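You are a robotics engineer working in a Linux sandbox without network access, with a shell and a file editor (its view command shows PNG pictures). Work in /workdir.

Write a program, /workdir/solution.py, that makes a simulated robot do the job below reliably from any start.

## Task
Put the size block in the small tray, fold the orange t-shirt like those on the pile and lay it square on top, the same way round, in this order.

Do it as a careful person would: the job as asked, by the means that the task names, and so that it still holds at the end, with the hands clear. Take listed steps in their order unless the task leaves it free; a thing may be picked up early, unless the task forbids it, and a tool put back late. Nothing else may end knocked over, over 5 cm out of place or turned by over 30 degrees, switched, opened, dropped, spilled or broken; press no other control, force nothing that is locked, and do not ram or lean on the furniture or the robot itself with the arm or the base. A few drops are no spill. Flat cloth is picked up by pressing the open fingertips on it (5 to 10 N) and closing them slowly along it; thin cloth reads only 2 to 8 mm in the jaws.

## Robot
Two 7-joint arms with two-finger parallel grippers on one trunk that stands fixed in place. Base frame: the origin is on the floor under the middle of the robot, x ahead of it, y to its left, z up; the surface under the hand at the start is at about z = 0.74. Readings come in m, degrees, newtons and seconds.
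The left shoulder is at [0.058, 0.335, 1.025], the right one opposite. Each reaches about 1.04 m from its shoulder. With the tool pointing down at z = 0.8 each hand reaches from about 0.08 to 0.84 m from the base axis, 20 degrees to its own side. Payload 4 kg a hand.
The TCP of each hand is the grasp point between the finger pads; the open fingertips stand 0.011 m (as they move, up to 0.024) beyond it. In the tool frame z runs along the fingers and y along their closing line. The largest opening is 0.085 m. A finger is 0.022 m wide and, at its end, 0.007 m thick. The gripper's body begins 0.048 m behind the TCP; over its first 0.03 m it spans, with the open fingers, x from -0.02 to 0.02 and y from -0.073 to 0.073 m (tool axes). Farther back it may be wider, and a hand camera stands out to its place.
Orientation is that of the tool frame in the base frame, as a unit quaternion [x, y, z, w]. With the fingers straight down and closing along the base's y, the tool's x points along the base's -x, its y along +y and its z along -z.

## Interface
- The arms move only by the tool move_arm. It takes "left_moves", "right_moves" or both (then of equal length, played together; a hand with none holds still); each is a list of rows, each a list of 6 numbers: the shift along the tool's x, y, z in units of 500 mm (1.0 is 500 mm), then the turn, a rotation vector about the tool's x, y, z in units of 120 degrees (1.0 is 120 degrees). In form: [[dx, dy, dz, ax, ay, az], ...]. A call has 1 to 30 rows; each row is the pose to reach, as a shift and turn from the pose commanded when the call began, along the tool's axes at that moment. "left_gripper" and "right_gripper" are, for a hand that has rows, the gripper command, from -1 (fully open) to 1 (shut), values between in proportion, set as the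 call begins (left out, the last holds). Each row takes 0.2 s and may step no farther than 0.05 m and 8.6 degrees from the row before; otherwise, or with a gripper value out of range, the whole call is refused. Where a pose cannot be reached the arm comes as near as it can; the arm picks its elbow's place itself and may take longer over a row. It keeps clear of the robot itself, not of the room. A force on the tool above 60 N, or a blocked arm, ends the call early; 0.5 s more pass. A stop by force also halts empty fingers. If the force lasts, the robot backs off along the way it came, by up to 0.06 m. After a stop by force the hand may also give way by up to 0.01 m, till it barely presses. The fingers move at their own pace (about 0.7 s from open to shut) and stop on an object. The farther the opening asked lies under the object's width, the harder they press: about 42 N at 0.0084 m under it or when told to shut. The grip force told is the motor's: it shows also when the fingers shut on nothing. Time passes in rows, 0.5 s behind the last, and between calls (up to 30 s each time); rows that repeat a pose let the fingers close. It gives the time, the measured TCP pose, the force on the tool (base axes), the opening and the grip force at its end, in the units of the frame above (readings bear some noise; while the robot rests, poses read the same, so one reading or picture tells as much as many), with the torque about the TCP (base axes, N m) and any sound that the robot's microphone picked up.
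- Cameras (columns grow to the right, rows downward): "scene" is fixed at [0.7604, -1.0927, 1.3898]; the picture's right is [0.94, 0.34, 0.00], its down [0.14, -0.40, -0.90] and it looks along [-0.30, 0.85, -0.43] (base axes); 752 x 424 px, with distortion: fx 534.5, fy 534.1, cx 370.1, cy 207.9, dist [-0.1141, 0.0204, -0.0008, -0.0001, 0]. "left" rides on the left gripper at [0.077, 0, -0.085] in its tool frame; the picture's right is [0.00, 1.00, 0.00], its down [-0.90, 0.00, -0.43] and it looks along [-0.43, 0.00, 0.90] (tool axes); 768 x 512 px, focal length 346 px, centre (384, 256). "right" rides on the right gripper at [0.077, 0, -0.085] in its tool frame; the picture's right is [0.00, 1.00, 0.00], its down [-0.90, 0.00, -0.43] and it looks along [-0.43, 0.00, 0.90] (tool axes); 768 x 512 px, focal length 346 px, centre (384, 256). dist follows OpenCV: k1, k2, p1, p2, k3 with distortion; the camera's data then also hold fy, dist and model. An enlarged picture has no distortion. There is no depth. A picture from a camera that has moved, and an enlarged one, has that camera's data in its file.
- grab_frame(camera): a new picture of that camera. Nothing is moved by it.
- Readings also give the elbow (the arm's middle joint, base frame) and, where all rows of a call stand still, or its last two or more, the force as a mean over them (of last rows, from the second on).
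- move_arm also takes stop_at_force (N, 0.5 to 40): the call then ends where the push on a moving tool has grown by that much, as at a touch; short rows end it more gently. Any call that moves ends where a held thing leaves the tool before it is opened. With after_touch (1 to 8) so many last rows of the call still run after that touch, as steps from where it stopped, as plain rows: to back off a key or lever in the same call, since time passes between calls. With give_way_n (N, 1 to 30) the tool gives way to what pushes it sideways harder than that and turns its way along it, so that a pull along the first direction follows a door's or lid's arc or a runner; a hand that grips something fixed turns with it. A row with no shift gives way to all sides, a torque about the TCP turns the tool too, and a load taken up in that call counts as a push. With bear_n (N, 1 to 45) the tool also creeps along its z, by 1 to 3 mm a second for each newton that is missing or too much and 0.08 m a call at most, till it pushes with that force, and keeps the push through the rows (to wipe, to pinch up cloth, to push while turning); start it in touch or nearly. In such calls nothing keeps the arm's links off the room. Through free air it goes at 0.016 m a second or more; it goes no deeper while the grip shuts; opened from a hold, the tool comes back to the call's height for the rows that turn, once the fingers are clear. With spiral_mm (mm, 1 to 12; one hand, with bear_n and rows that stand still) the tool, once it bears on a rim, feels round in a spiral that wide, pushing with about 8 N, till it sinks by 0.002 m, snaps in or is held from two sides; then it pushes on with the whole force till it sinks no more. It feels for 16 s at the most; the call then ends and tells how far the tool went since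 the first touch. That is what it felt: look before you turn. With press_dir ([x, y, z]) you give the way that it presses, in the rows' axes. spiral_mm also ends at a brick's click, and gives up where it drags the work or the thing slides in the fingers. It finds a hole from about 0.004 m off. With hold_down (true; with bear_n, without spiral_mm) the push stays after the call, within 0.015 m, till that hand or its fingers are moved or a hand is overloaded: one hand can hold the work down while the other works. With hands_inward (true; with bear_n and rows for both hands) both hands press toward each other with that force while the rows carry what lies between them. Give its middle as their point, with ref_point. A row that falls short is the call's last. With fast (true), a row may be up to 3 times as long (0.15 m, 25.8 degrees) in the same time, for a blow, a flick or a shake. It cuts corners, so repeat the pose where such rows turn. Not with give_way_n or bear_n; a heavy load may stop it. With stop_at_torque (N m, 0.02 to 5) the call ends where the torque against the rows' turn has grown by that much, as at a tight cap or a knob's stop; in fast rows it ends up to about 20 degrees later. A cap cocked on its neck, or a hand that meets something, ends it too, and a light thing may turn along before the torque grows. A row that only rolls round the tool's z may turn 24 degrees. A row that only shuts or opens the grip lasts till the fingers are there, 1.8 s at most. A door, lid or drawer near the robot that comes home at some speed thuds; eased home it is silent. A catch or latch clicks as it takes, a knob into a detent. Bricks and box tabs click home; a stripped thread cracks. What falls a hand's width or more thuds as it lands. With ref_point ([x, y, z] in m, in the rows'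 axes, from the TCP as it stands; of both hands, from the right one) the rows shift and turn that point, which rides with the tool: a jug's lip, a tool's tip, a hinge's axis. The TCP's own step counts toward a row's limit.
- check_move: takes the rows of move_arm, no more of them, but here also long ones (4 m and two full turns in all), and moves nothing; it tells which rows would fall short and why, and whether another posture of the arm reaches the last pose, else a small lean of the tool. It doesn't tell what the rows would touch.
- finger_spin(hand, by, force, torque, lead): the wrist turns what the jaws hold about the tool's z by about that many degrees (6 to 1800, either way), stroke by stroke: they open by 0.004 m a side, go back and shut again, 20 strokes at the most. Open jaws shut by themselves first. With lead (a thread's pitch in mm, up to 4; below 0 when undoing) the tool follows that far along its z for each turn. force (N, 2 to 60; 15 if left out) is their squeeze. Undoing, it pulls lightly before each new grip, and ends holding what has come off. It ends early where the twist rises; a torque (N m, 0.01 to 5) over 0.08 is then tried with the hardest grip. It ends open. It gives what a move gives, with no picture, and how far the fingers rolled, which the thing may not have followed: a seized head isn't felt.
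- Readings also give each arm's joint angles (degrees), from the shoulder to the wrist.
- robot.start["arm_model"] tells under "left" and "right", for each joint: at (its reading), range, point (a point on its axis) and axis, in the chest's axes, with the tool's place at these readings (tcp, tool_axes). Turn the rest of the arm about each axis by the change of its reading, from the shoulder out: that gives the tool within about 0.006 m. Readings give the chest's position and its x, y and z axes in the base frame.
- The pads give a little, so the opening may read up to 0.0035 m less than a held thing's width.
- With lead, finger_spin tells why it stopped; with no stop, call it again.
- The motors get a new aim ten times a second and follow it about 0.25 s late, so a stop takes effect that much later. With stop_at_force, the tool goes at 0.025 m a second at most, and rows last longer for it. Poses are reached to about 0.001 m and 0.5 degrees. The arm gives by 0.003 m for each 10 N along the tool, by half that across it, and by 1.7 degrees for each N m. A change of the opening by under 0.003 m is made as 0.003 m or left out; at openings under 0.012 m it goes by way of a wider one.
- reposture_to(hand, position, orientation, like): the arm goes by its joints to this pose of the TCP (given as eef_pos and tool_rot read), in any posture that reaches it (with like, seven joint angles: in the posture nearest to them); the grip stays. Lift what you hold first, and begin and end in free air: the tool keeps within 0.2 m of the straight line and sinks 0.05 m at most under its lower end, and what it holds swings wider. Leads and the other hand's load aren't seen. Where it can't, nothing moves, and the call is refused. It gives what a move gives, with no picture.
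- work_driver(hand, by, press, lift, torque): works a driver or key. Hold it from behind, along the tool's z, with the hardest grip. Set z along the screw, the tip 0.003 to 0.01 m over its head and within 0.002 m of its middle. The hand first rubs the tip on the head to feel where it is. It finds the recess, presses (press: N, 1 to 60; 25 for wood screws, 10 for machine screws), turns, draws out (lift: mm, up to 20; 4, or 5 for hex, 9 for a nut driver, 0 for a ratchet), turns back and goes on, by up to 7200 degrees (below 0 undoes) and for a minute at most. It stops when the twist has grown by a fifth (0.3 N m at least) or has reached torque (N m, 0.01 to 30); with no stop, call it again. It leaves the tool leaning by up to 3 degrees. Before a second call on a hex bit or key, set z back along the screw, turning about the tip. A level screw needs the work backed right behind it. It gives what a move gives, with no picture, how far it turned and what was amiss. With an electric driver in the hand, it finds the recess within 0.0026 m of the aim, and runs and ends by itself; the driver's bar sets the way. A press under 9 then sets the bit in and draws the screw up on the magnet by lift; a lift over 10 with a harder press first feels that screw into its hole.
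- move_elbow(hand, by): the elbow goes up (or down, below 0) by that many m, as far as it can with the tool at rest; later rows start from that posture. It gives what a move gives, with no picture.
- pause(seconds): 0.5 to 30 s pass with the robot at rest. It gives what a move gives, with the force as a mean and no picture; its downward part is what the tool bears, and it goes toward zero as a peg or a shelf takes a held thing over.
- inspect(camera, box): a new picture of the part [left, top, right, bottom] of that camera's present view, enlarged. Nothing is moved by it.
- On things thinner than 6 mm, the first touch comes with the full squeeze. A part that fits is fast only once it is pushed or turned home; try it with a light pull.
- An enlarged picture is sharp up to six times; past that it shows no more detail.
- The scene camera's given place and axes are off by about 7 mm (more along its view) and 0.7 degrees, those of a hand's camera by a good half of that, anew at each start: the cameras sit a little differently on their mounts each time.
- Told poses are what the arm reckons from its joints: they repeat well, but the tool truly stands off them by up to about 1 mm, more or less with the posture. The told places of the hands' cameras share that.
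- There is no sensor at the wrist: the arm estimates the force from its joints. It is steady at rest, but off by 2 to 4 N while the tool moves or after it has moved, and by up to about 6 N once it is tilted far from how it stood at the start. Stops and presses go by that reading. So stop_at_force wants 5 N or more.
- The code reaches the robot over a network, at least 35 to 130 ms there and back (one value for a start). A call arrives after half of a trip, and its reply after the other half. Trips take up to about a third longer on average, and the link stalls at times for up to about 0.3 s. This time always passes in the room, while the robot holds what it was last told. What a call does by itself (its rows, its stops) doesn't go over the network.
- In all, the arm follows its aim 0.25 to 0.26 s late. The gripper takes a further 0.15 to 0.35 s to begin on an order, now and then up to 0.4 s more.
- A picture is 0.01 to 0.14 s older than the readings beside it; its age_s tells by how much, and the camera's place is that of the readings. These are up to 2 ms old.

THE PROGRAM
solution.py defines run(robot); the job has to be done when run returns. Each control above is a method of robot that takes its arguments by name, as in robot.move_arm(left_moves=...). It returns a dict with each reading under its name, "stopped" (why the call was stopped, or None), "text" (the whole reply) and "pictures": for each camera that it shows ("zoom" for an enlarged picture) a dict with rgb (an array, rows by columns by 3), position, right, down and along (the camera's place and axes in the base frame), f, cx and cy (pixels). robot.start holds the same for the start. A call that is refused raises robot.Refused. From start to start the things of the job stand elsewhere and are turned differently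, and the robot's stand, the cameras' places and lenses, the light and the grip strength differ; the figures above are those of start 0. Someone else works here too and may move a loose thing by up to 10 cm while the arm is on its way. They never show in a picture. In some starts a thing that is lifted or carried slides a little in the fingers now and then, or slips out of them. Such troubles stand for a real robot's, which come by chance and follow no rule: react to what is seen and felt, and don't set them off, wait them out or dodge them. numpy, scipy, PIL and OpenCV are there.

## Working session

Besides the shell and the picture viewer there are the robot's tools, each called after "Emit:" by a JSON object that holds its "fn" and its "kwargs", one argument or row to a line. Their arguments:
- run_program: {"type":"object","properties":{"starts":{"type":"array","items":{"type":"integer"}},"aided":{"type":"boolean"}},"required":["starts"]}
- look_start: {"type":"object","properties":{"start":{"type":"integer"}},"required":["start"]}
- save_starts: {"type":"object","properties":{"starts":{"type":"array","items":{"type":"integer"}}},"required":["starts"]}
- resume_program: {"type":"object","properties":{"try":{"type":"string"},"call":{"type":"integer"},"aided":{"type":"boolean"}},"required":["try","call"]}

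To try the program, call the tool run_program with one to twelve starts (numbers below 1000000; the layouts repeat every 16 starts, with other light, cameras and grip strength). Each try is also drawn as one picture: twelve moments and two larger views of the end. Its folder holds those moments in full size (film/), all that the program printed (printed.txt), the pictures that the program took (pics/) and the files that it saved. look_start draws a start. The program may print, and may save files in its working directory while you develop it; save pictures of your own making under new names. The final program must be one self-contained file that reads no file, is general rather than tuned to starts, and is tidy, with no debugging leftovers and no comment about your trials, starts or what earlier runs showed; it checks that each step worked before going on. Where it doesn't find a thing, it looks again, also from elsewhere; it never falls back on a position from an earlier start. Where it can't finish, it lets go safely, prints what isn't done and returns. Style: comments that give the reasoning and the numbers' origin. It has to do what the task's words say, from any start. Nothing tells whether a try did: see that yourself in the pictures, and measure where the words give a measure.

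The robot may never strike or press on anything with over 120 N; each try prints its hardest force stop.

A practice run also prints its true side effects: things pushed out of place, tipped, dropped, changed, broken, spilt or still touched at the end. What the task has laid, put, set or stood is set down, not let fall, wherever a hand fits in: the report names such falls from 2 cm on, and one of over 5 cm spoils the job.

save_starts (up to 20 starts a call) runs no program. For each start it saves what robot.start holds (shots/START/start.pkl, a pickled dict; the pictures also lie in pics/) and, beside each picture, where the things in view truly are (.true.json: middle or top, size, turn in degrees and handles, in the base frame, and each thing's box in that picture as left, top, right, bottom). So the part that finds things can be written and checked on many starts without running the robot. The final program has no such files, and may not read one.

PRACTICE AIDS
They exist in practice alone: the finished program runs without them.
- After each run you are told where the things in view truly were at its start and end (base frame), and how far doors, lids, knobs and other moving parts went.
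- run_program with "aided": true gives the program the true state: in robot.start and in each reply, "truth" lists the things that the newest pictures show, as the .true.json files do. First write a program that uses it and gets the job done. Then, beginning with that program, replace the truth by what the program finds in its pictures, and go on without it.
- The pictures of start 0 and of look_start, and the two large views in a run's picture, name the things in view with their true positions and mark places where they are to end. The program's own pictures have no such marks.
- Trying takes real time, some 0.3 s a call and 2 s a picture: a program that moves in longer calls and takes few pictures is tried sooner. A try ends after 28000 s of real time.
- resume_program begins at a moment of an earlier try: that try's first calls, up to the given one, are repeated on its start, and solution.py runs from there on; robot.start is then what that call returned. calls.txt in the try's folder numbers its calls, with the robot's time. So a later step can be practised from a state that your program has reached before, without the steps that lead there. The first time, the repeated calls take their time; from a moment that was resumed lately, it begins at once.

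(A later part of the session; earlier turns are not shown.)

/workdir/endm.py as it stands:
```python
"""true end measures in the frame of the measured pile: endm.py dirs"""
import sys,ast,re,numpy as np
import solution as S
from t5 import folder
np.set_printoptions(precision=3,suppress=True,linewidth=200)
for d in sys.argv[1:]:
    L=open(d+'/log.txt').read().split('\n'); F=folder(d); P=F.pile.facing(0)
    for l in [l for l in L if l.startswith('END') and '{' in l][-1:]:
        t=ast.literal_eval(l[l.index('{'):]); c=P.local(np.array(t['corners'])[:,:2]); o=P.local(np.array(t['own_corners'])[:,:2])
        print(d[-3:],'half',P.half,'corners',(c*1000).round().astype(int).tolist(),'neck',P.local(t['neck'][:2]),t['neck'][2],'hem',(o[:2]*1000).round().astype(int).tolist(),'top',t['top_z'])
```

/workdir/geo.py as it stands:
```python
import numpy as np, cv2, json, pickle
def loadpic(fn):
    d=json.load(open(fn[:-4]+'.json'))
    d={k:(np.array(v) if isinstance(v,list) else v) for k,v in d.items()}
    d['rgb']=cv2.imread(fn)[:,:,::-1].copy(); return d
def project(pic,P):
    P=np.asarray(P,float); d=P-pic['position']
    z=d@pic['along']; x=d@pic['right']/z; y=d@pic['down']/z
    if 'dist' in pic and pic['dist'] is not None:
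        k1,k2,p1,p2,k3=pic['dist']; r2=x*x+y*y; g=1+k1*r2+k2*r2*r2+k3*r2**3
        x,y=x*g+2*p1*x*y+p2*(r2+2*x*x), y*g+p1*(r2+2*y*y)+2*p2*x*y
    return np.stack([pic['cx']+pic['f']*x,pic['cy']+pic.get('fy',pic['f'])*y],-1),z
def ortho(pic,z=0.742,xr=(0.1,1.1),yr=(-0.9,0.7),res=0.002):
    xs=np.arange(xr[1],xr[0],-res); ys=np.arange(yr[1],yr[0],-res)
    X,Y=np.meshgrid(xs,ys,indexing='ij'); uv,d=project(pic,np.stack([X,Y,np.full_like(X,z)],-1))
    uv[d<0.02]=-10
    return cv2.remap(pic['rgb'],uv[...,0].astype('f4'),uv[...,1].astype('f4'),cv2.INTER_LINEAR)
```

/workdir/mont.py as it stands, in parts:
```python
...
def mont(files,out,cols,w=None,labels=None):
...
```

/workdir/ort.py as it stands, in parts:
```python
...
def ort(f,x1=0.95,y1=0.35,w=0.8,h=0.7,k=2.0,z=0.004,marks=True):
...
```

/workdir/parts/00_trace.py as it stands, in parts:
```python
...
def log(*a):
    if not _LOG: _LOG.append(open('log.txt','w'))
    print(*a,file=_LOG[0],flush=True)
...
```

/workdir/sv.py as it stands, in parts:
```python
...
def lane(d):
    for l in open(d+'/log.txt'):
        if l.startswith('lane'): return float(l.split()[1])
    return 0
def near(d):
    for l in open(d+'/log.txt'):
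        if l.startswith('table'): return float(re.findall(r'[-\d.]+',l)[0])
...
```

```bash
cd /workdir; for s in 114 115 116 117 118 119; do echo == $s; grep -E '^(SHIRT|trouble|CREASE|STRIP|BUNDLE|END|felt|side)' runs/026_start$s/log.txt | sed -E 's/ truth .*//; s/\{.name.*//; s/np.float64//g; s/\{.left.*//; s/\{.right.*//' | cut -c1-190; done; python endm.py runs/026_start1*
```

```text
== 114
felt 0.06330000000000004 0.06260000000000002
SHIRT area 0.031 front 0 wing 0.0101 amiss 0.1030 pose [0.098 0.269] -32.2
SHIRT area 0.105 front 543 wing 0.0019 amiss 0.0407 pose [ 0.619 -0.017] 141.9
SHIRT area 0.150 front 0 wing 0.0052 amiss 0.0011 pose [0.274 0.127] -4.8
side left tip [0.059 0.149] corner [0.468 0.149] 
CREASE left 0.01625763976477962
side right tip [ 0.088 -0.174] corner [ 0.469 -0.166] 
CREASE right 0.005120838577664072
STRIP [0.523 0.107] -6.043403777239973 [0.45  0.204] out 0.018052058923905406 0.2265213709414586 
BUNDLE [0.661 0.087] -7.573021606682062 fit [0.222 0.216] extent [0.239 0.223] out [-0.004 -0.004] [0.013 0.003] fill 0.857 print 724 [ 0.112 -0.005]
trouble the front of the shirt is not in the middle
SHIRT area 0.049 front 838 wing 0.0084 amiss 0.0950 pose [ 0.742 -0.092] 146.2
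SHIRT area 0.087 front 0 wing 0.0055 amiss 0.0600 pose [0.598 0.275] -141.1
SHIRT area 0.112 front 1083 wing 0.0016 amiss 0.0367 pose [ 0.597 -0.029] 134.5
SHIRT area 0.159 front 0 wing 0.0049 amiss 0.0003 pose [0.263 0.11 ] -5.2
side left tip [0.093 0.206] corner [0.475 0.145] 
CREASE left 0.0015926802428147674
side right tip [ 0.095 -0.18 ] corner [ 0.482 -0.153] 
CREASE right 0.011008024437222791
STRIP [0.515 0.076] -3.8199738186942795 [0.457 0.193] out 0.010679570958318785 0.23051259988180522 
BUNDLE [0.667 0.074] -4.181277539690768 fit [0.244 0.192] extent [0.257 0.196] out [-0.002 -0.002] [0.011 0.001] fill 0.926 print 1193 [0.118 0.009]
END 917 [-0.009  0.003] [-0.015  0.003] [ 0.011 -0.002] 
== 115
felt 0.06340000000000003 0.06250000000000003
SHIRT area 0.031 front 0 wing 0.0104 amiss 0.1035 pose [ 0.147 -0.118] -6.7
SHIRT area 0.099 front 94 wing 0.0030 amiss 0.0494 pose [0.58  0.045] -142.5
SHIRT area 0.154 front 0 wing 0.0056 amiss 0.0003 pose [ 0.242 -0.105] -2.8
side left tip [0.075 0.155] corner [0.474 0.15 ] 
CREASE left 0.036829632794386294
trouble a side of the shirt did not fold as aimed
SHIRT area 0.120 front 0 wing 0.0073 amiss 0.0179 pose [ 0.241 -0.103] -13.0
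trouble a move was cut short (stopped in row 14 (left hand): the force on the tool passed its limit at 60 N (the readings are from after the stop); the commanded pose is now the measured one
SHIRT area 0.044 front 0 wing 0.0089 amiss 0.0873 pose [ 0.265 -0.203] 28.1
SHIRT area 0.121 front 700 wing 0.0015 amiss 0.0305 pose [ 0.594 -0.276] 131.2
SHIRT area 0.156 front 0 wing 0.0035 amiss 0.0001 pose [ 0.244 -0.089] -5.6
side left tip [0.06  0.128] corner [0.474 0.152] 
CREASE left 0.008581234600622753
side right tip [ 0.134 -0.236] corner [ 0.47  -0.163] 
CREASE right 0.0051697096260927
STRIP [ 0.488 -0.112] -4.66135718125804 [0.462 0.205] out 0.019799031760499103 0.23146507597265398 
BUNDLE [ 0.633 -0.116] -11.796529223257892 fit [0.239 0.23 ] extent [0.257 0.237] out [-0.004 -0.002] [0.014 0.005] fill 0.866 print 1348 [ 0.113 -0.018]
trouble the folded shirt has not the size of the pile
== 116
felt 0.06110000000000006 0.06230000000000004
SHIRT area 0.031 front 0 wing 0.0099 amiss 0.1023 pose [ 0.247 -0.162] 55.9
SHIRT area 0.078 front 0 wing 0.0075 amiss 0.0654 pose [ 0.538 -0.075] 131.3
SHIRT area 0.108 front 466 wing 0.0037 amiss 0.0509 pose [ 0.597 -0.078] 136.3
SHIRT area 0.151 front 0 wing 0.0064 amiss 0.0034 pose [0.325 0.056] 6.3
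SHIRT area 0.160 front 0 wing 0.0058 amiss 0.0006 pose [0.318 0.11 ] -2.9
side left tip [0.092 0.189] corner [0.479 0.168] 
CREASE left 0.0034541741297527823
side right tip [ 0.078 -0.182] corner [ 0.463 -0.147] 
CREASE right 0.0044528213762441565
STRIP [0.563 0.09 ] -3.122587899931318 [0.455 0.185] out 0.014156607070316934 0.2403471019635611 
BUNDLE [0.712 0.088] -6.742924682669468 fit [0.241 0.189] extent [0.261 0.193] out [-0.002 -0.002] [0.018 0.002] fill 0.881 print 1280 [0.125 0.005]
trouble the folded shirt has not the size of the pile
SHIRT area 0.047 front 1486 wing 0.0081 amiss 0.0974 pose [0.821 0.282] -149.7
SHIRT area 0.088 front 0 wing 0.0065 amiss 0.0603 pose [0.671 0.245] -144.9
SHIRT area 0.110 front 0 wing 0.0017 amiss 0.0466 pose [0.241 0.071] -3.8
SHIRT area 0.158 front 0 wing 0.0053 amiss 0.0003 pose [ 0.531 -0.145] 86.5
SHIRT area 0.159 front 0 wing 0.0060 amiss 0.0002 pose [0.313 0.106] -1.5
side left tip [0.073 0.159] corner [0.468 0.169] 
CREASE left 0.01194332798497487
side right tip [ 0.095 -0.177] corner [ 0.477 -0.148] 
CREASE right 0.006563502778832664
STRIP [0.553 0.096] -2.435146269443692 [0.457 0.195] out 0.012796282832849865 0.229155517314041 
trouble the fingers are empty
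== 117
felt 0.06040000000000002 0.06230000000000004
SHIRT area 0.031 front 0 wing 0.0102 amiss 0.1019 pose [ 0.372 -0.164] -12.9
SHIRT area 0.097 front 101 wing 0.0016 amiss 0.0540 pose [ 0.301 -0.065] 3.2
SHIRT area 0.150 front 0 wing 0.0051 amiss 0.0047 pose [ 0.355 -0.083] -0.5
SHIRT area 0.091 front 191 wing 0.0030 amiss 0.0522 pose [ 0.701 -0.254] 141.0
SHIRT area 0.125 front 0 wing 0.0047 amiss 0.0187 pose [ 0.398 -0.013] -20.2
SHIRT area 0.093 front 469 wing 0.0032 amiss 0.0522 pose [ 0.711 -0.271] 142.7
SHIRT area 0.148 front 0 wing 0.0050 amiss 0.0047 pose [ 0.361 -0.066] 0.0
SHIRT area 0.117 front 0 wing 0.0023 amiss 0.0324 pose [0.695 0.092] -130.9
SHIRT area 0.161 front 0 wing 0.0035 amiss 0.0018 pose [ 0.584 -0.34 ] 82.7
SHIRT area 0.162 front 0 wing 0.0047 amiss 0.0001 pose [ 0.364 -0.088] -2.9
side left tip [0.118 0.231] corner [0.466 0.166] 
CREASE left 0.0014817862782908892
side right tip [ 0.149 -0.244] corner [ 0.486 -0.155] 
CREASE right 0.004730856044403209
STRIP [ 0.617 -0.104] -3.9682713394741995 [0.46  0.187] out 0.013557843312467899 0.23053574208005614 
BUNDLE [ 0.767 -0.125] -3.348872953885632 fit [0.236 0.192] extent [0.248 0.194] out [-0.002 -0.001] [0.011 0.002] fill 0.922 print 1350 [0.101 0.013]
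END 1021 [-0.005  0.008] [-0.007 -0.011] [0.02  0.017] 
== 118
felt 0.06050000000000001 0.061899999999999976
SHIRT area 0.031 front 0 wing 0.0095 amiss 0.1022 pose [0.127 0.028] -20.9
SHIRT area 0.084 front 0 wing 0.0044 amiss 0.0556 pose [ 0.671 -0.054] 143.5
SHIRT area 0.110 front 0 wing 0.0022 amiss 0.0495 pose [0.618 0.304] -137.9
SHIRT area 0.159 front 0 wing 0.0043 amiss 0.0002 pose [0.549 0.364] -84.5
SHIRT area 0.158 front 0 wing 0.0061 amiss 0.0000 pose [0.323 0.111] 3.4
side left tip [0.121 0.202] corner [0.486 0.172] 
CREASE left -0.0014855722834734436
side right tip [ 0.075 -0.158] corner [ 0.48  -0.152] 
CREASE right 0.01613281239789771
STRIP [0.572 0.11 ] 3.726592735003038 [0.466 0.195] out 0.01245190827495557 0.2419254519231217 
BUNDLE [0.718 0.119] 7.012555053930754 fit [0.221 0.193] extent [0.238 0.197] out [-0.002 -0.002] [0.015 0.001] fill 0.912 print 1390 [ 0.095 -0.002]
trouble the shirt does not lie square on the pile
SHIRT area 0.026 front 740 wing 0.0113 amiss 0.1153 pose [ 0.571 -0.124] 147.6
SHIRT area 0.101 front 0 wing 0.0061 amiss 0.0506 pose [0.669 0.31 ] -140.1
SHIRT area 0.115 front 941 wing 0.0025 amiss 0.0337 pose [0.674 0.243] -139.6
SHIRT area 0.155 front 0 wing 0.0055 amiss 0.0003 pose [0.335 0.129] 0.6
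side left tip [0.074 0.15 ] corner [0.477 0.178] 
CREASE left 0.006780298932667073
side right tip [ 0.091 -0.201] corner [ 0.476 -0.136] 
CREASE right 0.0019260493999859185
STRIP [0.586 0.131] 0.3783277284335327 [0.458 0.193] out 0.010820217388248898 0.2285660807890851 
BUNDLE [0.721 0.133] 2.4910413509845455 fit [0.231 0.194] extent [0.247 0.202] out [-0.003 -0.003] [0.013 0.006] fill 0.886 print 1401 [ 0.115 -0.003]
END 1076 [-0.007 -0.   ] [-0.011 -0.005] [0.012 0.001] 
== 119
trouble the fingers are empty
felt 0.057899999999999965 0.06230000000000004
SHIRT area 0.031 front 0 wing 0.0101 amiss 0.1014 pose [ 0.341 -0.183] 52.7
SHIRT area 0.090 front 0 wing 0.0030 amiss 0.0535 pose [ 0.759 -0.155] 147.7
SHIRT area 0.092 front 152 wing 0.0060 amiss 0.0466 pose [0.583 0.246] -55.8
SHIRT area 0.108 front 230 wing 0.0020 amiss 0.0392 pose [ 0.775 -0.156] 141.2
SHIRT area 0.154 front 0 wing 0.0067 amiss 0.0004 pose [ 0.428 -0.008] -5.0
side left tip [0.064 0.137] corner [0.474 0.158] 
CREASE left 0.020709776107755165
side right tip [ 0.084 -0.181] corner [ 0.469 -0.161] 
CREASE right 0.0031660326485433987
STRIP [ 0.671 -0.034] -6.767309095597227 [0.459 0.195] out 0.03207613028302557 0.23093677182223538 
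BUNDLE [ 0.824 -0.038] -2.8245367244153385 fit [0.238 0.224] extent [0.257 0.23 ] out [-0.004 -0.003] [0.015 0.003] fill 0.859 print 1067 [ 0.118 -0.022]
trouble the front of the shirt is not in the middle
SHIRT area 0.054 front 1227 wing 0.0086 amiss 0.0873 pose [0.846 0.139] -121.9
SHIRT area 0.063 front 1072 wing 0.0078 amiss 0.0839 pose [0.767 0.067] -135.3
SHIRT area 0.102 front 402 wing 0.0025 amiss 0.0544 pose [0.685 0.166] -133.4
SHIRT area 0.154 front 0 wing 0.0056 amiss 0.0000 pose [ 0.422 -0.023] -1.9
side left tip [0.081 0.173] corner [0.472 0.165] 
CREASE left 0.014855143348282987
side right tip [ 0.115 -0.194] corner [ 0.482 -0.156] 
CREASE right 0.002102777203198264
STRIP [ 0.678 -0.028] -2.6906686024145756 [0.455 0.207] out 0.014874221230983281 0.22810696067975164 
BUNDLE [ 0.828 -0.031] -7.762177121792547 fit [0.237 0.208] extent [0.248 0.213] out [-0.001 -0.002] [0.01  0.002] fill 0.926 print 1099 [0.105 0.013]
END 980 [-0.001  0.001] [-0.008 -0.021] [0.014 0.016] 
109 half [0.119 0.108] corners [[-120, 94], [-118, -104], [99, -120], [123, 107]] neck [ 0.121 -0.02 ] 0.804 hem [[50, 34], [49, -31]] top 0.845
110 half [0.116 0.105] corners [[-110, 95], [-105, -105], [102, -115], [109, 86]] neck [ 0.117 -0.003] 0.804 hem [[84, 33], [70, -16]] top 0.853
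112 half [0.118 0.106] corners [[-116, 111], [-116, -108], [84, -131], [122, 91]] neck [ 0.127 -0.01 ] 0.8 hem [[30, 62], [29, -79]] top 0.841
113 half [0.117 0.106] corners [[-116, -98], [113, -117], [103, 107], [-112, 102]] neck [0.126 0.002] 0.802 hem [[61, 57], [66, -53]] top 0.839
114 half [0.117 0.106] corners [[-119, -97], [113, -101], [120, 101], [-113, 95]] neck [ 0.125 -0.001] 0.802 hem [[46, 47], [28, -61]] top 0.844
117 half [0.116 0.105] corners [[-110, -95], [115, -102], [108, 118], [-109, 94]] neck [ 0.135 -0.011] 0.796 hem [[77, 42], [84, -37]] top 0.839
118 half [0.117 0.106] corners [[-116, 99], [-120, -89], [111, -111], [106, 103]] neck [0.118 0.007] 0.805 hem [[44, 20], [53, -64]] top 0.839
119 half [0.118 0.107] corners [[-106, -107], [95, -131], [116, 113], [-117, 99]] neck [ 0.129 -0.001] 0.795 hem [[74, 37], [70, -34]] top 0.838
```

```bash
cd /workdir; cat zv.py mont.py; cat > ev.py <<'EOF'
"""end views: ev.py width dirs (top view + two oblique)"""
import sys,glob,cv2,numpy as np
from mont import mont
ims=[];lab=[]
for d in sys.argv[2:]:
    f=sorted(glob.glob(d+'/pics/*_right.png'))
    for k,crop in ((-3,(60,330,200,570)),(-2,(60,330,200,570)),(-1,(60,330,200,570))):
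        im=cv2.imread(f[k]); 
        hsv=im.astype(float); m=(hsv[...,2]>1.6*hsv[...,1]-10)&(hsv[...,2]>2*hsv[...,0])
        m=cv2.morphologyEx(m.astype(np.uint8),cv2.MORPH_OPEN,np.ones((5,5),np.uint8))
        n,l,st,c=cv2.connectedComponentsWithStats(m)
        if n>1:
            i=1+st[1:,4].argmax(); x,y,w,h=st[i,:4]; cx,cy=x+w//2,y+h//2; r=int(max(w,h*4/3)*0.58)
            im=cv2.getRectSubPix(im,(2*r,int(1.5*r)),(float(cx),float(cy)))
        ims.append(im); lab.append(d[-3:])
mont(ims,'v/a.png',int(sys.argv[1]),w=1800//int(sys.argv[1]),labels=lab)
EOF
python ev.py 6 runs/026_start{109,110,112,113,114,117,118,119}
```

```text
import sys,glob,cv2
from mont import mont
ims=[];lab=[]
for d in sys.argv[2:]:
    fs=sorted(glob.glob(d+'/pics/*.png')); z=[f for f in fs if 'zoom' in f][-3:]; r=[f for f in fs if 'right' in f][-int(__import__('os').environ.get('E',2)):][:2]
    for f in z: ims.append(cv2.resize(cv2.imread(f),(400,320),interpolation=cv2.INTER_AREA)); lab.append(d[-3:]+' '+f[-12:-4])
    for f in r: ims.append(cv2.resize(cv2.imread(f)[60:340,209:559],(400,320),interpolation=cv2.INTER_CUBIC)); lab.append(f[-13:-4])
mont(ims,'v/a.png',5,labels=lab,w=int(sys.argv[1]))
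import sys,cv2,numpy as np
def mont(files,out,cols,w=None,labels=None):
    ims=[]
    for i,f in enumerate(files):
        im=cv2.imread(f) if isinstance(f,str) else f.copy()
        if w: im=cv2.resize(im,(w,int(im.shape[0]*w/im.shape[1])),interpolation=cv2.INTER_AREA)
        lab=labels[i] if labels else (f[-28:] if isinstance(f,str) else str(i))
        cv2.putText(im,lab,(4,14),0,0.45,(0,0,0),3);cv2.putText(im,lab,(4,14),0,0.45,(0,255,255),1)
        ims.append(im)
    H=max(i.shape[0] for i in ims);W=max(i.shape[1] for i in ims)
    rows=(len(ims)+cols-1)//cols
    M=np.zeros((rows*H,cols*W,3),np.uint8)
    for i,im in enumerate(ims):
        M[i//cols*H:i//cols*H+im.shape[0],i%cols*W:i%cols*W+im.shape[1]]=im
    cv2.imwrite(out,M)
if __name__=='__main__':
    mont(sys.argv[4:],sys.argv[1],int(sys.argv[2]),int(sys.argv[3]))
```

View /workdir/v/a.png

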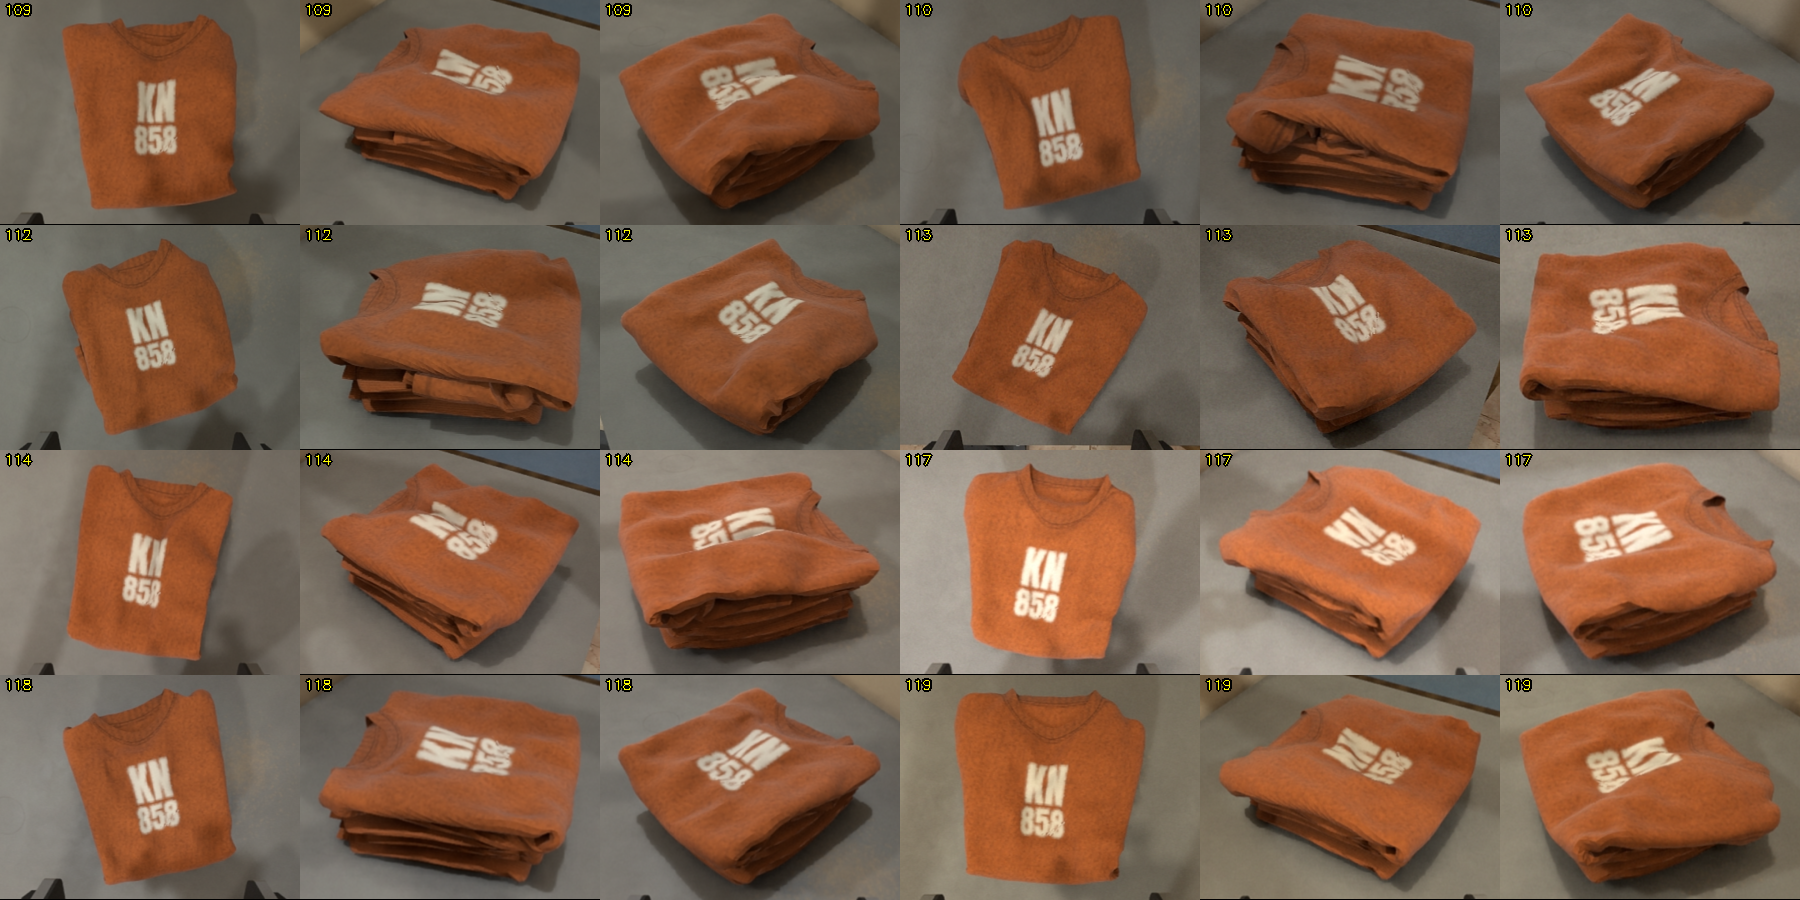

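```bash
cd /workdir; cat st.py; cat fv.py sv.py
```

```text
"""stereo height maps of the end views: st.py offset dirs (offset: index from the end of the first of three top views)"""
import sys,glob,cv2,numpy as np
import solution as S
from geo import loadpic
from t5 import folder
from mont import mont
def height(files,c,n=170,step=0.002,zs=np.arange(0.04,0.125,0.002),win=9):
    V=[(S.View(loadpic(f),0.085),cv2.imread(f).astype(np.float32)[...,2]+cv2.imread(f).astype(np.float32)[...,1]) for f in files]
    sc=[]; k=2
    for z in zs:
        W=[]
        for v,g in V:
            ground=np.column_stack([[0,-step/k,0],[-step/k,0,0],S.at(c+n*step/2,z)-v.eye])
            w=cv2.warpPerspective(g,v.projection@ground,(n*k,n*k),flags=cv2.INTER_LINEAR|cv2.WARP_INVERSE_MAP)
            w=cv2.GaussianBlur(w,(0,0),0.8)-cv2.GaussianBlur(w,(0,0),4); W.append(w/np.sqrt(cv2.GaussianBlur(w*w,(0,0),6)+1e-3))
        sc.append(cv2.GaussianBlur(sum(W[i]*W[j] for i in range(len(W)) for j in range(i)),(0,0),6))
    return zs[np.argmax(sc,0)][::k,::k]
if __name__=='__main__':
  ims=[];lab=[]
  for d in sys.argv[2:]:
    F=folder(d); fs=[f for f in sorted(glob.glob(d+'/pics/*.png')) if 'right' in f]
    for o in map(int,sys.argv[1].split(',')):
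        H=height(fs[-o:][:3],F.pile.centre)
        g=F.pile.centre+0.17-0.002*np.moveaxis(np.indices(H.shape),0,-1); m=F.pile.distance(g)<-0.025
        print(d,o,'pct',np.percentile(H[m],[2,10,50,90,98]).round(3),'std %.4f'%H[m].std())
        im=cv2.applyColorMap(((H-0.05)/0.06*255).clip(0,255).astype(np.uint8),cv2.COLORMAP_JET); im[F.pile.distance(g)>0.012]=0
        ims.append(cv2.resize(im,(340,340),interpolation=cv2.INTER_NEAREST)); lab.append(d[-3:]+' %d'%o)
  mont(ims,'v/a.png',4,labels=lab)
"""fold stage pictures: fv.py k dirs"""
import sys,glob,re,cv2,numpy as np
from sv import *
from t5 import folder
k=float(sys.argv[1]); ims=[];lab=[]
for d in sys.argv[2:]:
    F=folder(d); sv=surveys(d)[-4:]; fs=sorted(glob.glob(d+'/pics/*.png'))
    for a,b in sv:
        ims.append(ort(b,max(near(d)+0.03,0.25)+0.52,lane(d)+0.28,0.56,0.56,k,marks=False)); lab.append(d[-3:]+' '+b.split('/')[-1][:3])
    top=[f for f in fs if 'right' in f][-int(__import__('os').environ.get('E',1))]; c=F.pile.centre
    im=ort(top,c[0]+0.19,c[1]+0.19,0.38,0.38,k*56/38,z=0.07,marks=False); n=500*k*56/38
    b=F.pile.facing(0); b.half=np.array([0.122,0.1075])
    cv2.polylines(im,[np.round(np.stack([(c[1]+0.19-b.corners()[:,1])*n,(c[0]+0.19-b.corners()[:,0])*n],-1)).astype(np.int32)],True,(0,255,0),1)
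    ims.append(im); lab.append('end')
mont(ims,'v/a.png',5,labels=lab)
"""survey pictures of a run, one ortho each: sv.py out cols k run_dirs..."""
import sys,glob,re,cv2,numpy as np
from ort import ort
from mont import mont
def surveys(d):
    fs=sorted(glob.glob(d+'/pics/*.png')); n=lambda f:int(f.split('/')[-1][:3]); out=[]
    for a,b in zip(fs,fs[1:]):
        if n(b)==n(a)+1 and 'left' in a and 'right' in b: out.append((a,b))
    return out
def lane(d):
    for l in open(d+'/log.txt'):
        if l.startswith('lane'): return float(l.split()[1])
    return 0
def near(d):
    for l in open(d+'/log.txt'):
        if l.startswith('table'): return float(re.findall(r'[-\d.]+',l)[0])
if __name__=='__main__':
    ims=[];lab=[]
    for d in sys.argv[4:]:
        sv=surveys(d)[-int(sys.argv[1]):]
        for a,b in sv:
            ims.append(ort(b,near(d)+0.62,lane(d)+0.36,0.72,0.64,float(sys.argv[3]),marks=False)); lab.append(d[-2:]+' '+b.split('/')[-1][:3])
    mont(ims,'v/a.png',int(sys.argv[2]),labels=lab)
```

```bash
cd /workdir; python st.py 5 runs/026_start{109,110,112,113,114,117,118,119}
```

```text
runs/026_start109 5 pct [0.078 0.084 0.094 0.102 0.104] std 0.0068
runs/026_start110 5 pct [0.07  0.076 0.082 0.09  0.102] std 0.0069
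runs/026_start112 5 pct [0.068 0.072 0.082 0.092 0.1  ] std 0.0076
runs/026_start113 5 pct [0.062 0.066 0.08  0.084 0.09 ] std 0.0071
runs/026_start114 5 pct [0.07  0.078 0.086 0.096 0.098] std 0.0071
runs/026_start117 5 pct [0.068 0.07  0.078 0.082 0.086] std 0.0043
runs/026_start118 5 pct [0.07  0.076 0.084 0.09  0.092] std 0.0053
runs/026_start119 5 pct [0.074 0.076 0.086 0.094 0.098] std 0.0069
```

View /workdir/v/a.png

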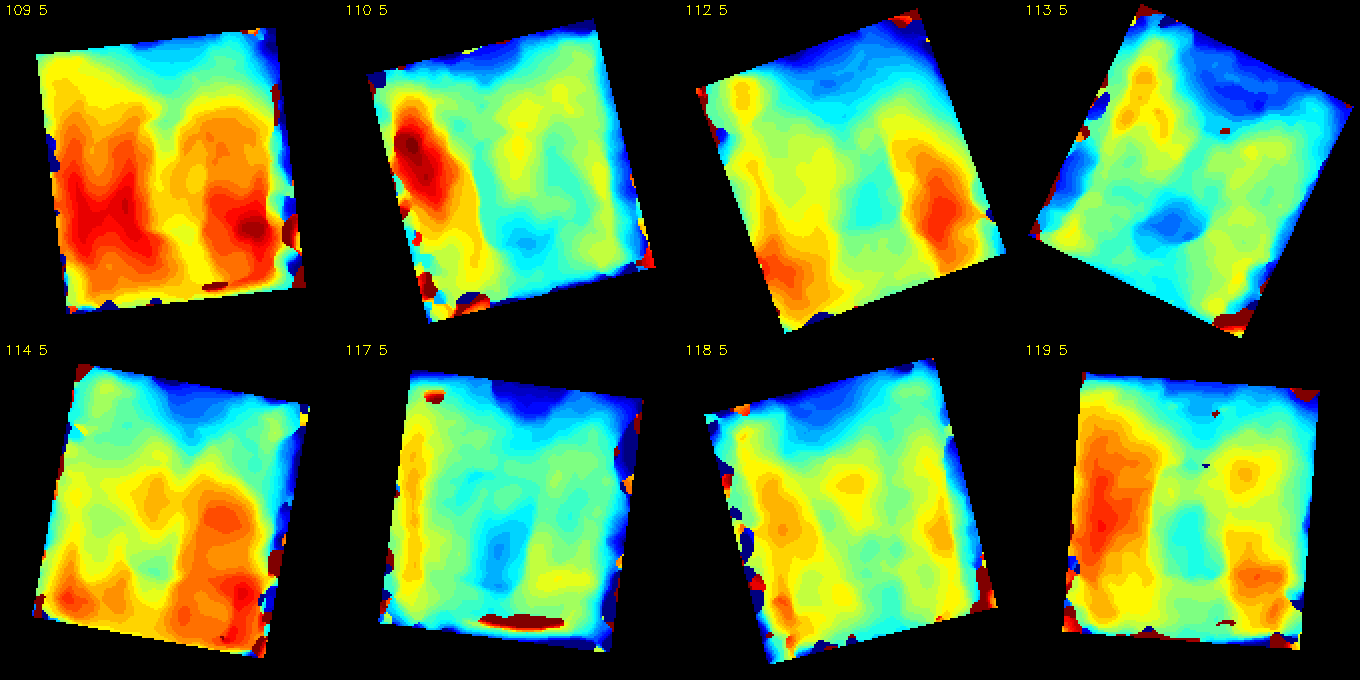

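```bash
cd /workdir; head -30 runs/026_start109/calls.txt | cut -c1-150; cat ort.py; cat runs/026_start109/pics/009_right.json | head -c 700
```

```text
1 2.6 s move_elbow
2 4.3 s move_elbow
3 5.4 s move_arm
4 15.8 s reposture_to
5 26.2 s reposture_to
6 27.3 s move_arm
7 27.4 s grab_frame
8 27.6 s grab_frame
9 29.0 s move_arm
10 29.1 s grab_frame
11 29.3 s grab_frame
12 31.9 s move_arm
13 32.1 s grab_frame
14 32.3 s grab_frame
15 36.3 s move_arm
16 36.4 s grab_frame
17 36.6 s grab_frame
18 43.7 s reposture_to
19 48.6 s move_arm
20 50.4 s move_elbow
21 52.1 s move_arm
22 52.3 s grab_frame
23 53.8 s move_arm
24 56.8 s move_arm
25 57.6 s move_arm
26 59.6 s move_arm
27 60.9 s move_arm
28 65.1 s move_arm
29 66.3 s move_arm
30 66.5 s grab_frame
import sys,glob,cv2,numpy as np
from geo import loadpic,project
from mont import mont
def ort(f,x1=0.95,y1=0.35,w=0.8,h=0.7,k=2.0,z=0.004,marks=True):
    p=loadpic(f); n=500*k
    X,Y=np.meshgrid(x1-np.arange(int(h*n))/n,y1-np.arange(int(w*n))/n,indexing='ij')
    uv=project(p,np.dstack([X,Y,X*0+0.74+z]))[0].astype('f4')
    o=cv2.remap(p['rgb'],np.clip(uv,-9,2000),None,cv2.INTER_CUBIC)[:,:,::-1].copy()
    if marks:
      for x in np.arange(0,1.2,0.1):
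        for y in np.arange(-0.9,0.9,0.1):
            cv2.drawMarker(o,(int(round((y1-y)*n)),int(round((x1-x)*n))),(255,255,255),cv2.MARKER_CROSS,7)
    return o
if __name__=='__main__':
    a=sys.argv; x1,y1,w,h,k=map(float,a[1].split(','))
    mont([ort(f,x1,y1,w,h,k) for f in a[3:]],'/workdir/v/a.png',int(a[2]),labels=[f[5:] for f in a[3:]])cat: runs/026_start109/pics/009_right.json: No such file or directory
```

```bash
cd /workdir; cat > mk.py <<'EOF'
"""pictures at log markers: mk.py cols k regex dirs ; marks(d) gives (line, left file, right file)"""
import sys,glob,re,os,cv2,numpy as np
from ort import ort
from mont import mont
from sv import lane,near
def marks(d):
    calls=[l.split() for l in open(d+'/calls.txt')]; calls=[(int(c[0]),float(c[1]),c[3]) for c in calls if c and c[0].isdigit()]
    L=open(d+'/log.txt').read().split('\n'); t=0; out=[]
    for l in L:
        m=re.match(r'^   +(\d+\.\d) w',l)
        if m: t=float(m.group(1))
        elif l and not l.startswith(' '):
            i=max([k for k,c in enumerate(calls) if c[1]<=t+0.051]+[0]); g=[]
            while i+1<len(calls) and calls[i+1][2]=='grab_frame': i+=1; g+=glob.glob(f'{d}/pics/{calls[i][0]:03d}_*.png')
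            out.append((l,next((f for f in g if 'left' in f),None),next((f for f in g if 'right' in f),None)))
    return out
if __name__=='__main__':
    ims=[];lab=[]; cols=int(sys.argv[1])
    for d in sys.argv[4:]:
        M=[m for m in marks(d) if re.match(sys.argv[3],m[0]) and m[2]]; n=int(os.environ.get('N',99)); M=M[:n] if n>0 else M[n:]
        for l,a,b in M:
            ims.append(ort(b,max(near(d)+0.03,0.25)+0.54,lane(d)+0.3,0.6,0.6,float(sys.argv[2]),marks=False)); lab.append(d[-3:]+' '+b.split('/')[-1][:3]+' '+l[:6])
    mont(ims,'v/a.png',cols,labels=lab)
EOF
N=4 python mk.py 8 0.8 'side left|CREASE|BUNDLE' runs/026_start{109,110,112,113,114,117,118,119}
```

```text
(no output)
```

View /workdir/v/a.png

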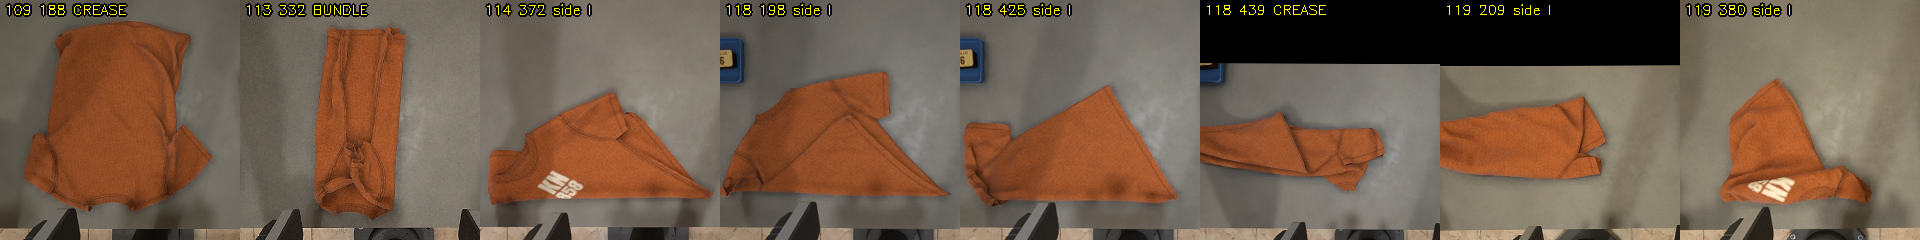

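```bash
cd /workdir; head -12 runs/026_start109/log.txt | cut -c1-60; tail -5 runs/026_start109/log.txt | cut -c1-60; tail -8 runs/026_start109/calls.txt; grep -c grab runs/026_start109/calls.txt; grep -c '^   ' runs/026_start109/log.txt;  grep -vc -E 'grab|inspect' runs/026_start109/calls.txt; ls runs/026_start109/pics | head
```

```text
     2.6 w   2 elbow -0.058  |l 0.438 0.139 1.085 F0.7 w85.3
     4.3 w   4 elbow -0.050  |l 0.438 0.139 1.085 F0.6 w85.3
     5.4 w   5 move 2 rows  |l 0.420 0.280 1.200 F0.8 w85.3 
    15.8 w  17 repose  |l 0.407 0.171 1.254 F0.5 w85.3 q-38,
    26.2 w  29 repose  |l 0.406 0.170 1.253 F1.1 w85.3 q-38,
    27.3 w  31 move 2 rows  |l 0.403 0.170 1.256 F1.6 w85.3 
    29.0 w  34 move 3 rows  |l 0.446 0.170 1.246 F0.8 w85.3 
table [ 0.249 -0.729] [0.877 0.463]
    31.9 w  39 move 3 rows  |l 0.408 0.257 1.212 F0.7 w85.3 
    36.3 w  45 move 6 rows  |l 0.411 -0.193 1.211 F0.9 w85.3
tray [0.478 0.232] 169.47268162303925 [0.056 0.048] block [ 
    43.7 w  54 repose  |l 0.411 -0.194 1.211 F0.7 w85.3 q52,
   525.1 w2236 move 3 rows  |l 0.381 0.579 1.200 F0.4 w85.3 
   526.3 w2238 move 2 rows  |l 0.381 0.579 1.200 F0.5 w85.3 
   530.2 w2243 move 5 rows  |l 0.381 0.579 1.200 F0.8 w85.3 
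   532.2 w2246 elbow -0.074  |l 0.381 0.579 1.200 F0.9 w85.3
   538.9 w2253 move 9 rows  |l 0.381 0.579 1.200 F0.5 w85.3 
287 525.2 s grab_frame
288 526.3 s move_arm
289 526.4 s grab_frame
290 530.2 s move_arm
291 530.4 s grab_frame
292 532.2 s move_elbow
293 538.9 s move_arm
294 539.0 s grab_frame
72
221
221
000_left.json
000_left.png
000_right.json
000_right.png
000_scene.json
000_scene.png
010_left.json
010_left.png
011_right.json
011_right.png
```

```bash
cd /workdir; python - <<'EOF'
s=open('mk.py').read()
s=s.replace("    L=open(","    fs=[f for f in sorted(glob.glob(d+'/pics/*.png'),key=lambda f:int(f.split('/')[-1].split('_')[0])) if '/000_' not in f]; pic=dict(zip([c[0] for c in calls if c[2] in('grab_frame','inspect')],fs))\n    L=open(")
s=s.replace("g+=glob.glob(f'{d}/pics/{calls[i][0]:03d}_*.png')","g.append(pic[calls[i][0]])")
open('mk.py','w').write(s)
EOF
N=4 python mk.py 8 0.8 'side left|CREASE|BUNDLE' runs/026_start{109,110,112,113,114,117,118,119}
```

```text
(no output)
```

View /workdir/v/a.png

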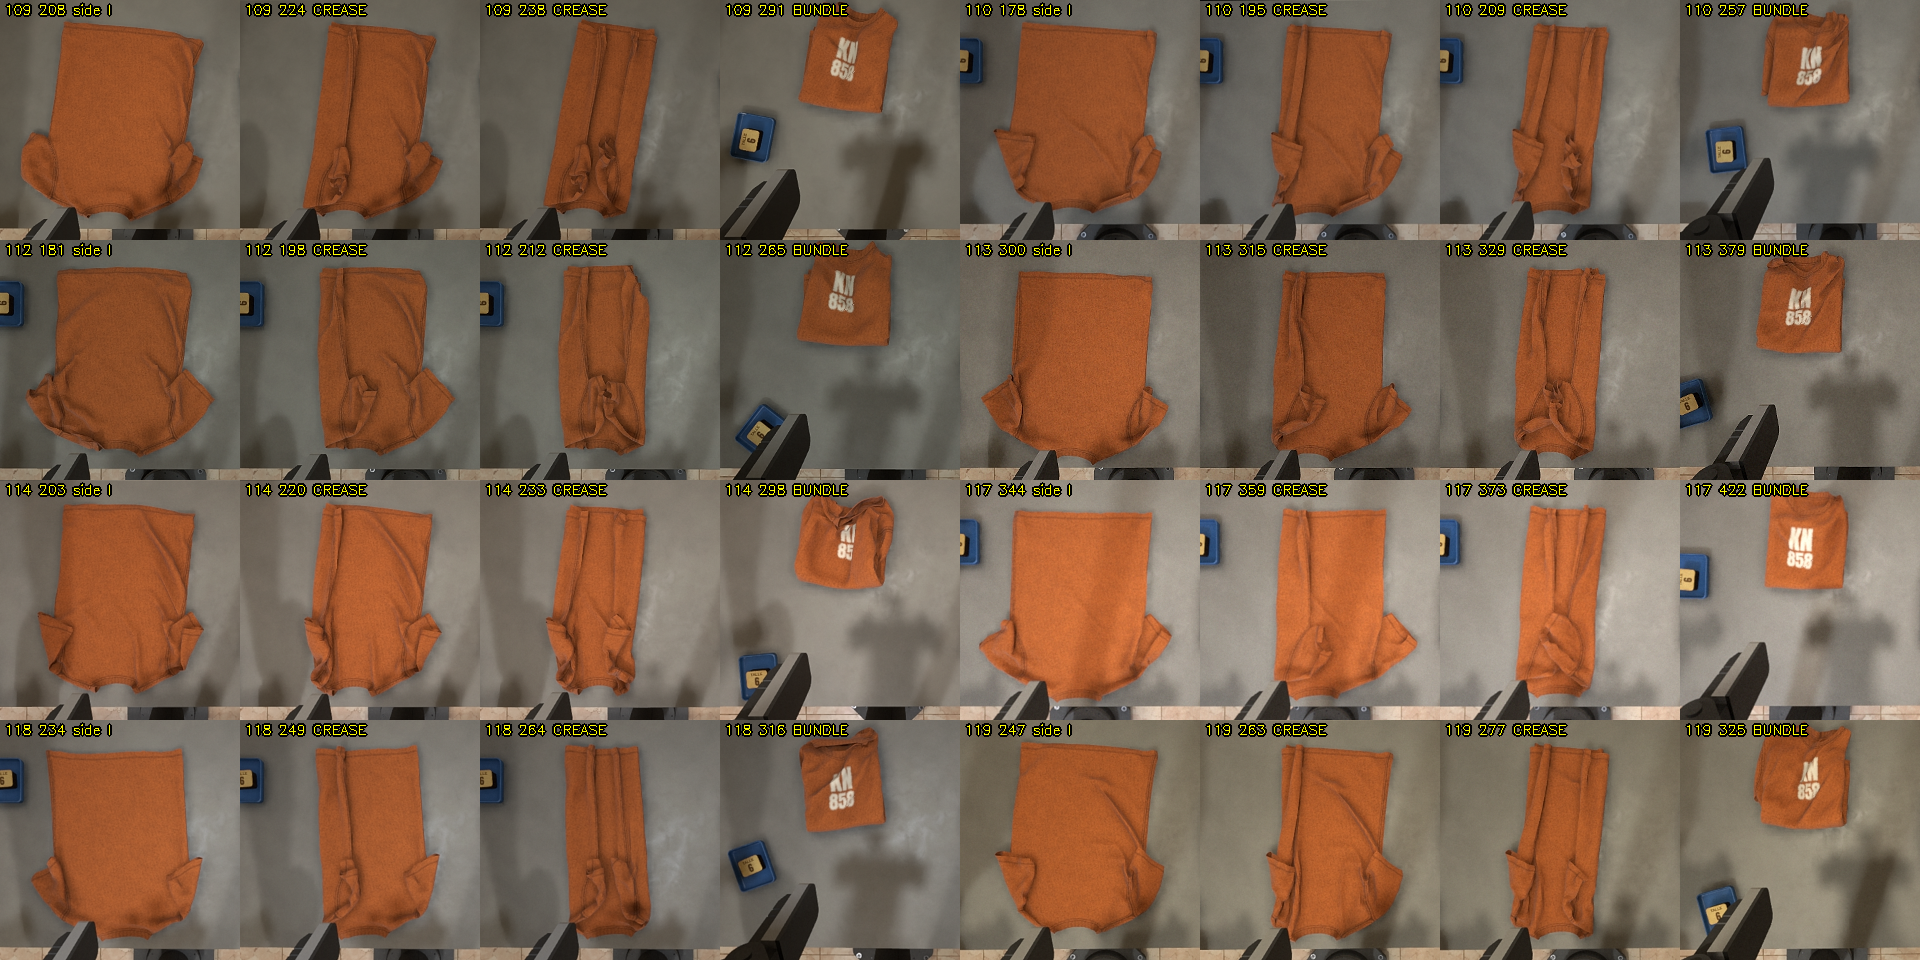

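```bash
cd /workdir; grep -n -A28 "def brush" old/parts_025/50_shirt.py; cat parts/x5.py
```

```text
248:    def brush(self, pose):
249-        arms = self.arms
250-        R = {h: frame(pose.angle - 90 * SIDE[h], 25) for h in HANDS}
251-
252-        def both(*stops):
253-            return {h: [(at(pose.point(down, aside * SIDE[h]), height) - TIPS * R[h][:, 2], R[h]) for down, aside, height in stops] for h in HANDS}
254-
255-        arms.move(both((0.17, 0.08, 0.1)), jaws=dict.fromkeys(HANDS, 0.025))
256-        arms.move(both((0.17, 0.08, 0.014), (0.16, 0.17, 0.014), (0.135, 0.265, 0.012), (0.135, 0.28, 0.1)), speed=0.12)
257-
258-    def spread_out(self, attempts=9):
259-        """Works the shirt until it lies flat on its face. Returns it and its frame."""
260-        size, stuck, by_shoulders = 0.0, 0, 0
261-        for attempt in range(attempts + 1):
262-            try:
263-                shirt = self.find_shirt()
264-                pose, amiss = shirt.spread()
265-                wing, misfit, side = shirt.wing()
266-                stuck, size = (stuck + 1) * (abs(area(shirt.mask) - size) < 0.004), area(shirt.mask)
267-                log('SHIRT area %.3f front %s wing %.4f amiss %.4f' % (size, shirt.front_up, misfit, amiss),
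268-                    'sleeves %.3f %.3f' % (shirt.span(pose, 1), shirt.span(pose, -1)), 'pose', pose.centre, round(pose.angle, 1), 'truth', truth(self.arms) and truth(self.arms)['own_corners'])
269-                free = [side for side in (1, -1) if shirt.span(pose, side) > 0.24]
270-                if amiss < 0.002 and not shirt.front_up and abs(pose.angle) < 12 and pose.centre[0] < self.collar_x + 0.04:
271-                    if len(free) < 2 and BRUSH:
272-                        self.brush(pose)
273-                        shirt = self.find_shirt()
274-                        pose, amiss = shirt.spread()
275-                        log('SHIRT brushed amiss %.4f' % amiss, 'sleeves %.3f %.3f' % (shirt.span(pose, 1), shirt.span(pose, -1)), 'pose', pose.centre, round(pose.angle, 1), 'truth', truth(self.arms) and truth(self.arms)['own_corners'])
276-                        free = [side for side in (1, -1) if shirt.span(pose, side) > 0.24]


LAYOUTS = [([0.632, -0.028], [0.571, -0.35], -68.0), ([0.617, 0.048], [0.547, -0.325], -115.0), ([0.477, 0.123], [0.46, -0.329], -104.0), ([0.489, -0.071], [0.52, -0.554], -66.0), ([0.488, 0.038], [0.558, -0.332], -77.0), ([0.669, -0.149], [0.596, -0.514], -96.0), ([0.481, -0.01], [0.594, -0.306], -74.0), ([0.592, -0.001], [(0.686), (-0.445)], -93.0), ([0.496, -0.068], [0.486, -0.425], -105.0), ([0.426, -0.18], [0.54, -0.532], -80.0), ([0.501, -0.061], [0.593, -0.424], -105.0), ([0.538, -0.094], [0.589, -0.338], -96.0), ([0.711, -0.076], [0.615, -0.42], -114.0), ([0.529, -0.011], [0.556, -0.392], -81.0), ([0.666, -0.119], [(0.711), (-0.387)], -75.0), ([0.584, -0.053], [0.654, -0.477], -82.0)]


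def run(robot):
    global SWINGS, ATTEMPTS, ARC, COLLAR_OVER, BRUSH
    np.set_printoptions(precision=3, suppress=True)
    job = Folder(robot)
    key = np.array(truth(job.arms)['centre'][:2])
    l = int(np.argmin([np.linalg.norm(key - t[0]) for t in LAYOUTS]))
    SWINGS = [[(0, 0), (45, 0), (33, 0), (-5, 0)], [(0, 25), (45, 0), (33, 0), (33, 0)], [(15, 15), (20, 5), (30, 0), (30, 0)], [(0, 0), (58, 0), (50, 0), (50, 0)]][l % 4]
    BRUSH = l % 4 in (1, 3)
    ARC, COLLAR_OVER = [(0.42, False), (0.75, True), (0.45, True)][l % 3]
    ATTEMPTS = 5
    log('variant', l, SWINGS, BRUSH, ARC, COLLAR_OVER)
    try:
        job.get_ready()
        block = job.block_to_tray()
        job.measure_pile()
        job.calibrate(block)
        job.measure_pile()
        job.make_room()
        job.tray_home = None
        job.fold()
    except Trouble as trouble:
        job.let_go()
        print('Not done:', trouble)
```

```bash
cd /workdir; cat > zs.py <<'EOF'
"""zoomed sleeves at markers: zs.py cols k regex dirs"""
import sys,re,os,cv2,numpy as np
from mk import *
ims=[];lab=[]
for d in sys.argv[4:]:
    M=[m for m in marks(d) if re.match(sys.argv[3],m[0]) and m[2]]; n=int(os.environ.get('N',99)); M=M[:n] if n>0 else M[n:]
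    for l,a,b in M:
        x=max(near(d)+0.03,0.25)+0.3; k=float(sys.argv[2])
        ims.append(np.hstack([ort(a,x,lane(d)+0.29,0.29,0.3,k,marks=False),ort(b,x,lane(d),0.29,0.3,k,marks=False)])); lab.append(d[-3:]+' '+b.split('/')[-1][:3]+' '+l[:6])
mont(ims,'v/a.png',int(sys.argv[1]),labels=lab)
EOF
python zs.py 4 1.65 'side left' runs/026_start1*
```

```text
Traceback (most recent call last):
  File "/workdir/zs.py", line 9, in <module>
    ims.append(np.hstack([ort(a,x,lane(d)+0.29,0.29,0.3,k,marks=False),ort(b,x,lane(d),0.29,0.3,k,marks=False)])); lab.append(d[-3:]+' '+b.split('/')[-1][:3]+' '+l[:6])
                          ~~~^^^^^^^^^^^^^^^^^^^^^^^^^^^^^^^^^^^^^^^^^
  File "/workdir/ort.py", line 5, in ort
    p=loadpic(f); n=500*k
  File "/workdir/geo.py", line 3, in loadpic
    d=json.load(open(fn[:-4]+'.json'))
                     ~~^^^^^
TypeError: 'NoneType' object is not subscriptable
```

```bash
cd /workdir; sed -i 's/and m\[2\]\]; n=/and m[2] and m[1]]; n=/' zs.py; python zs.py 4 1.65 'side left' runs/026_start1*
```

```text
(no output)
```

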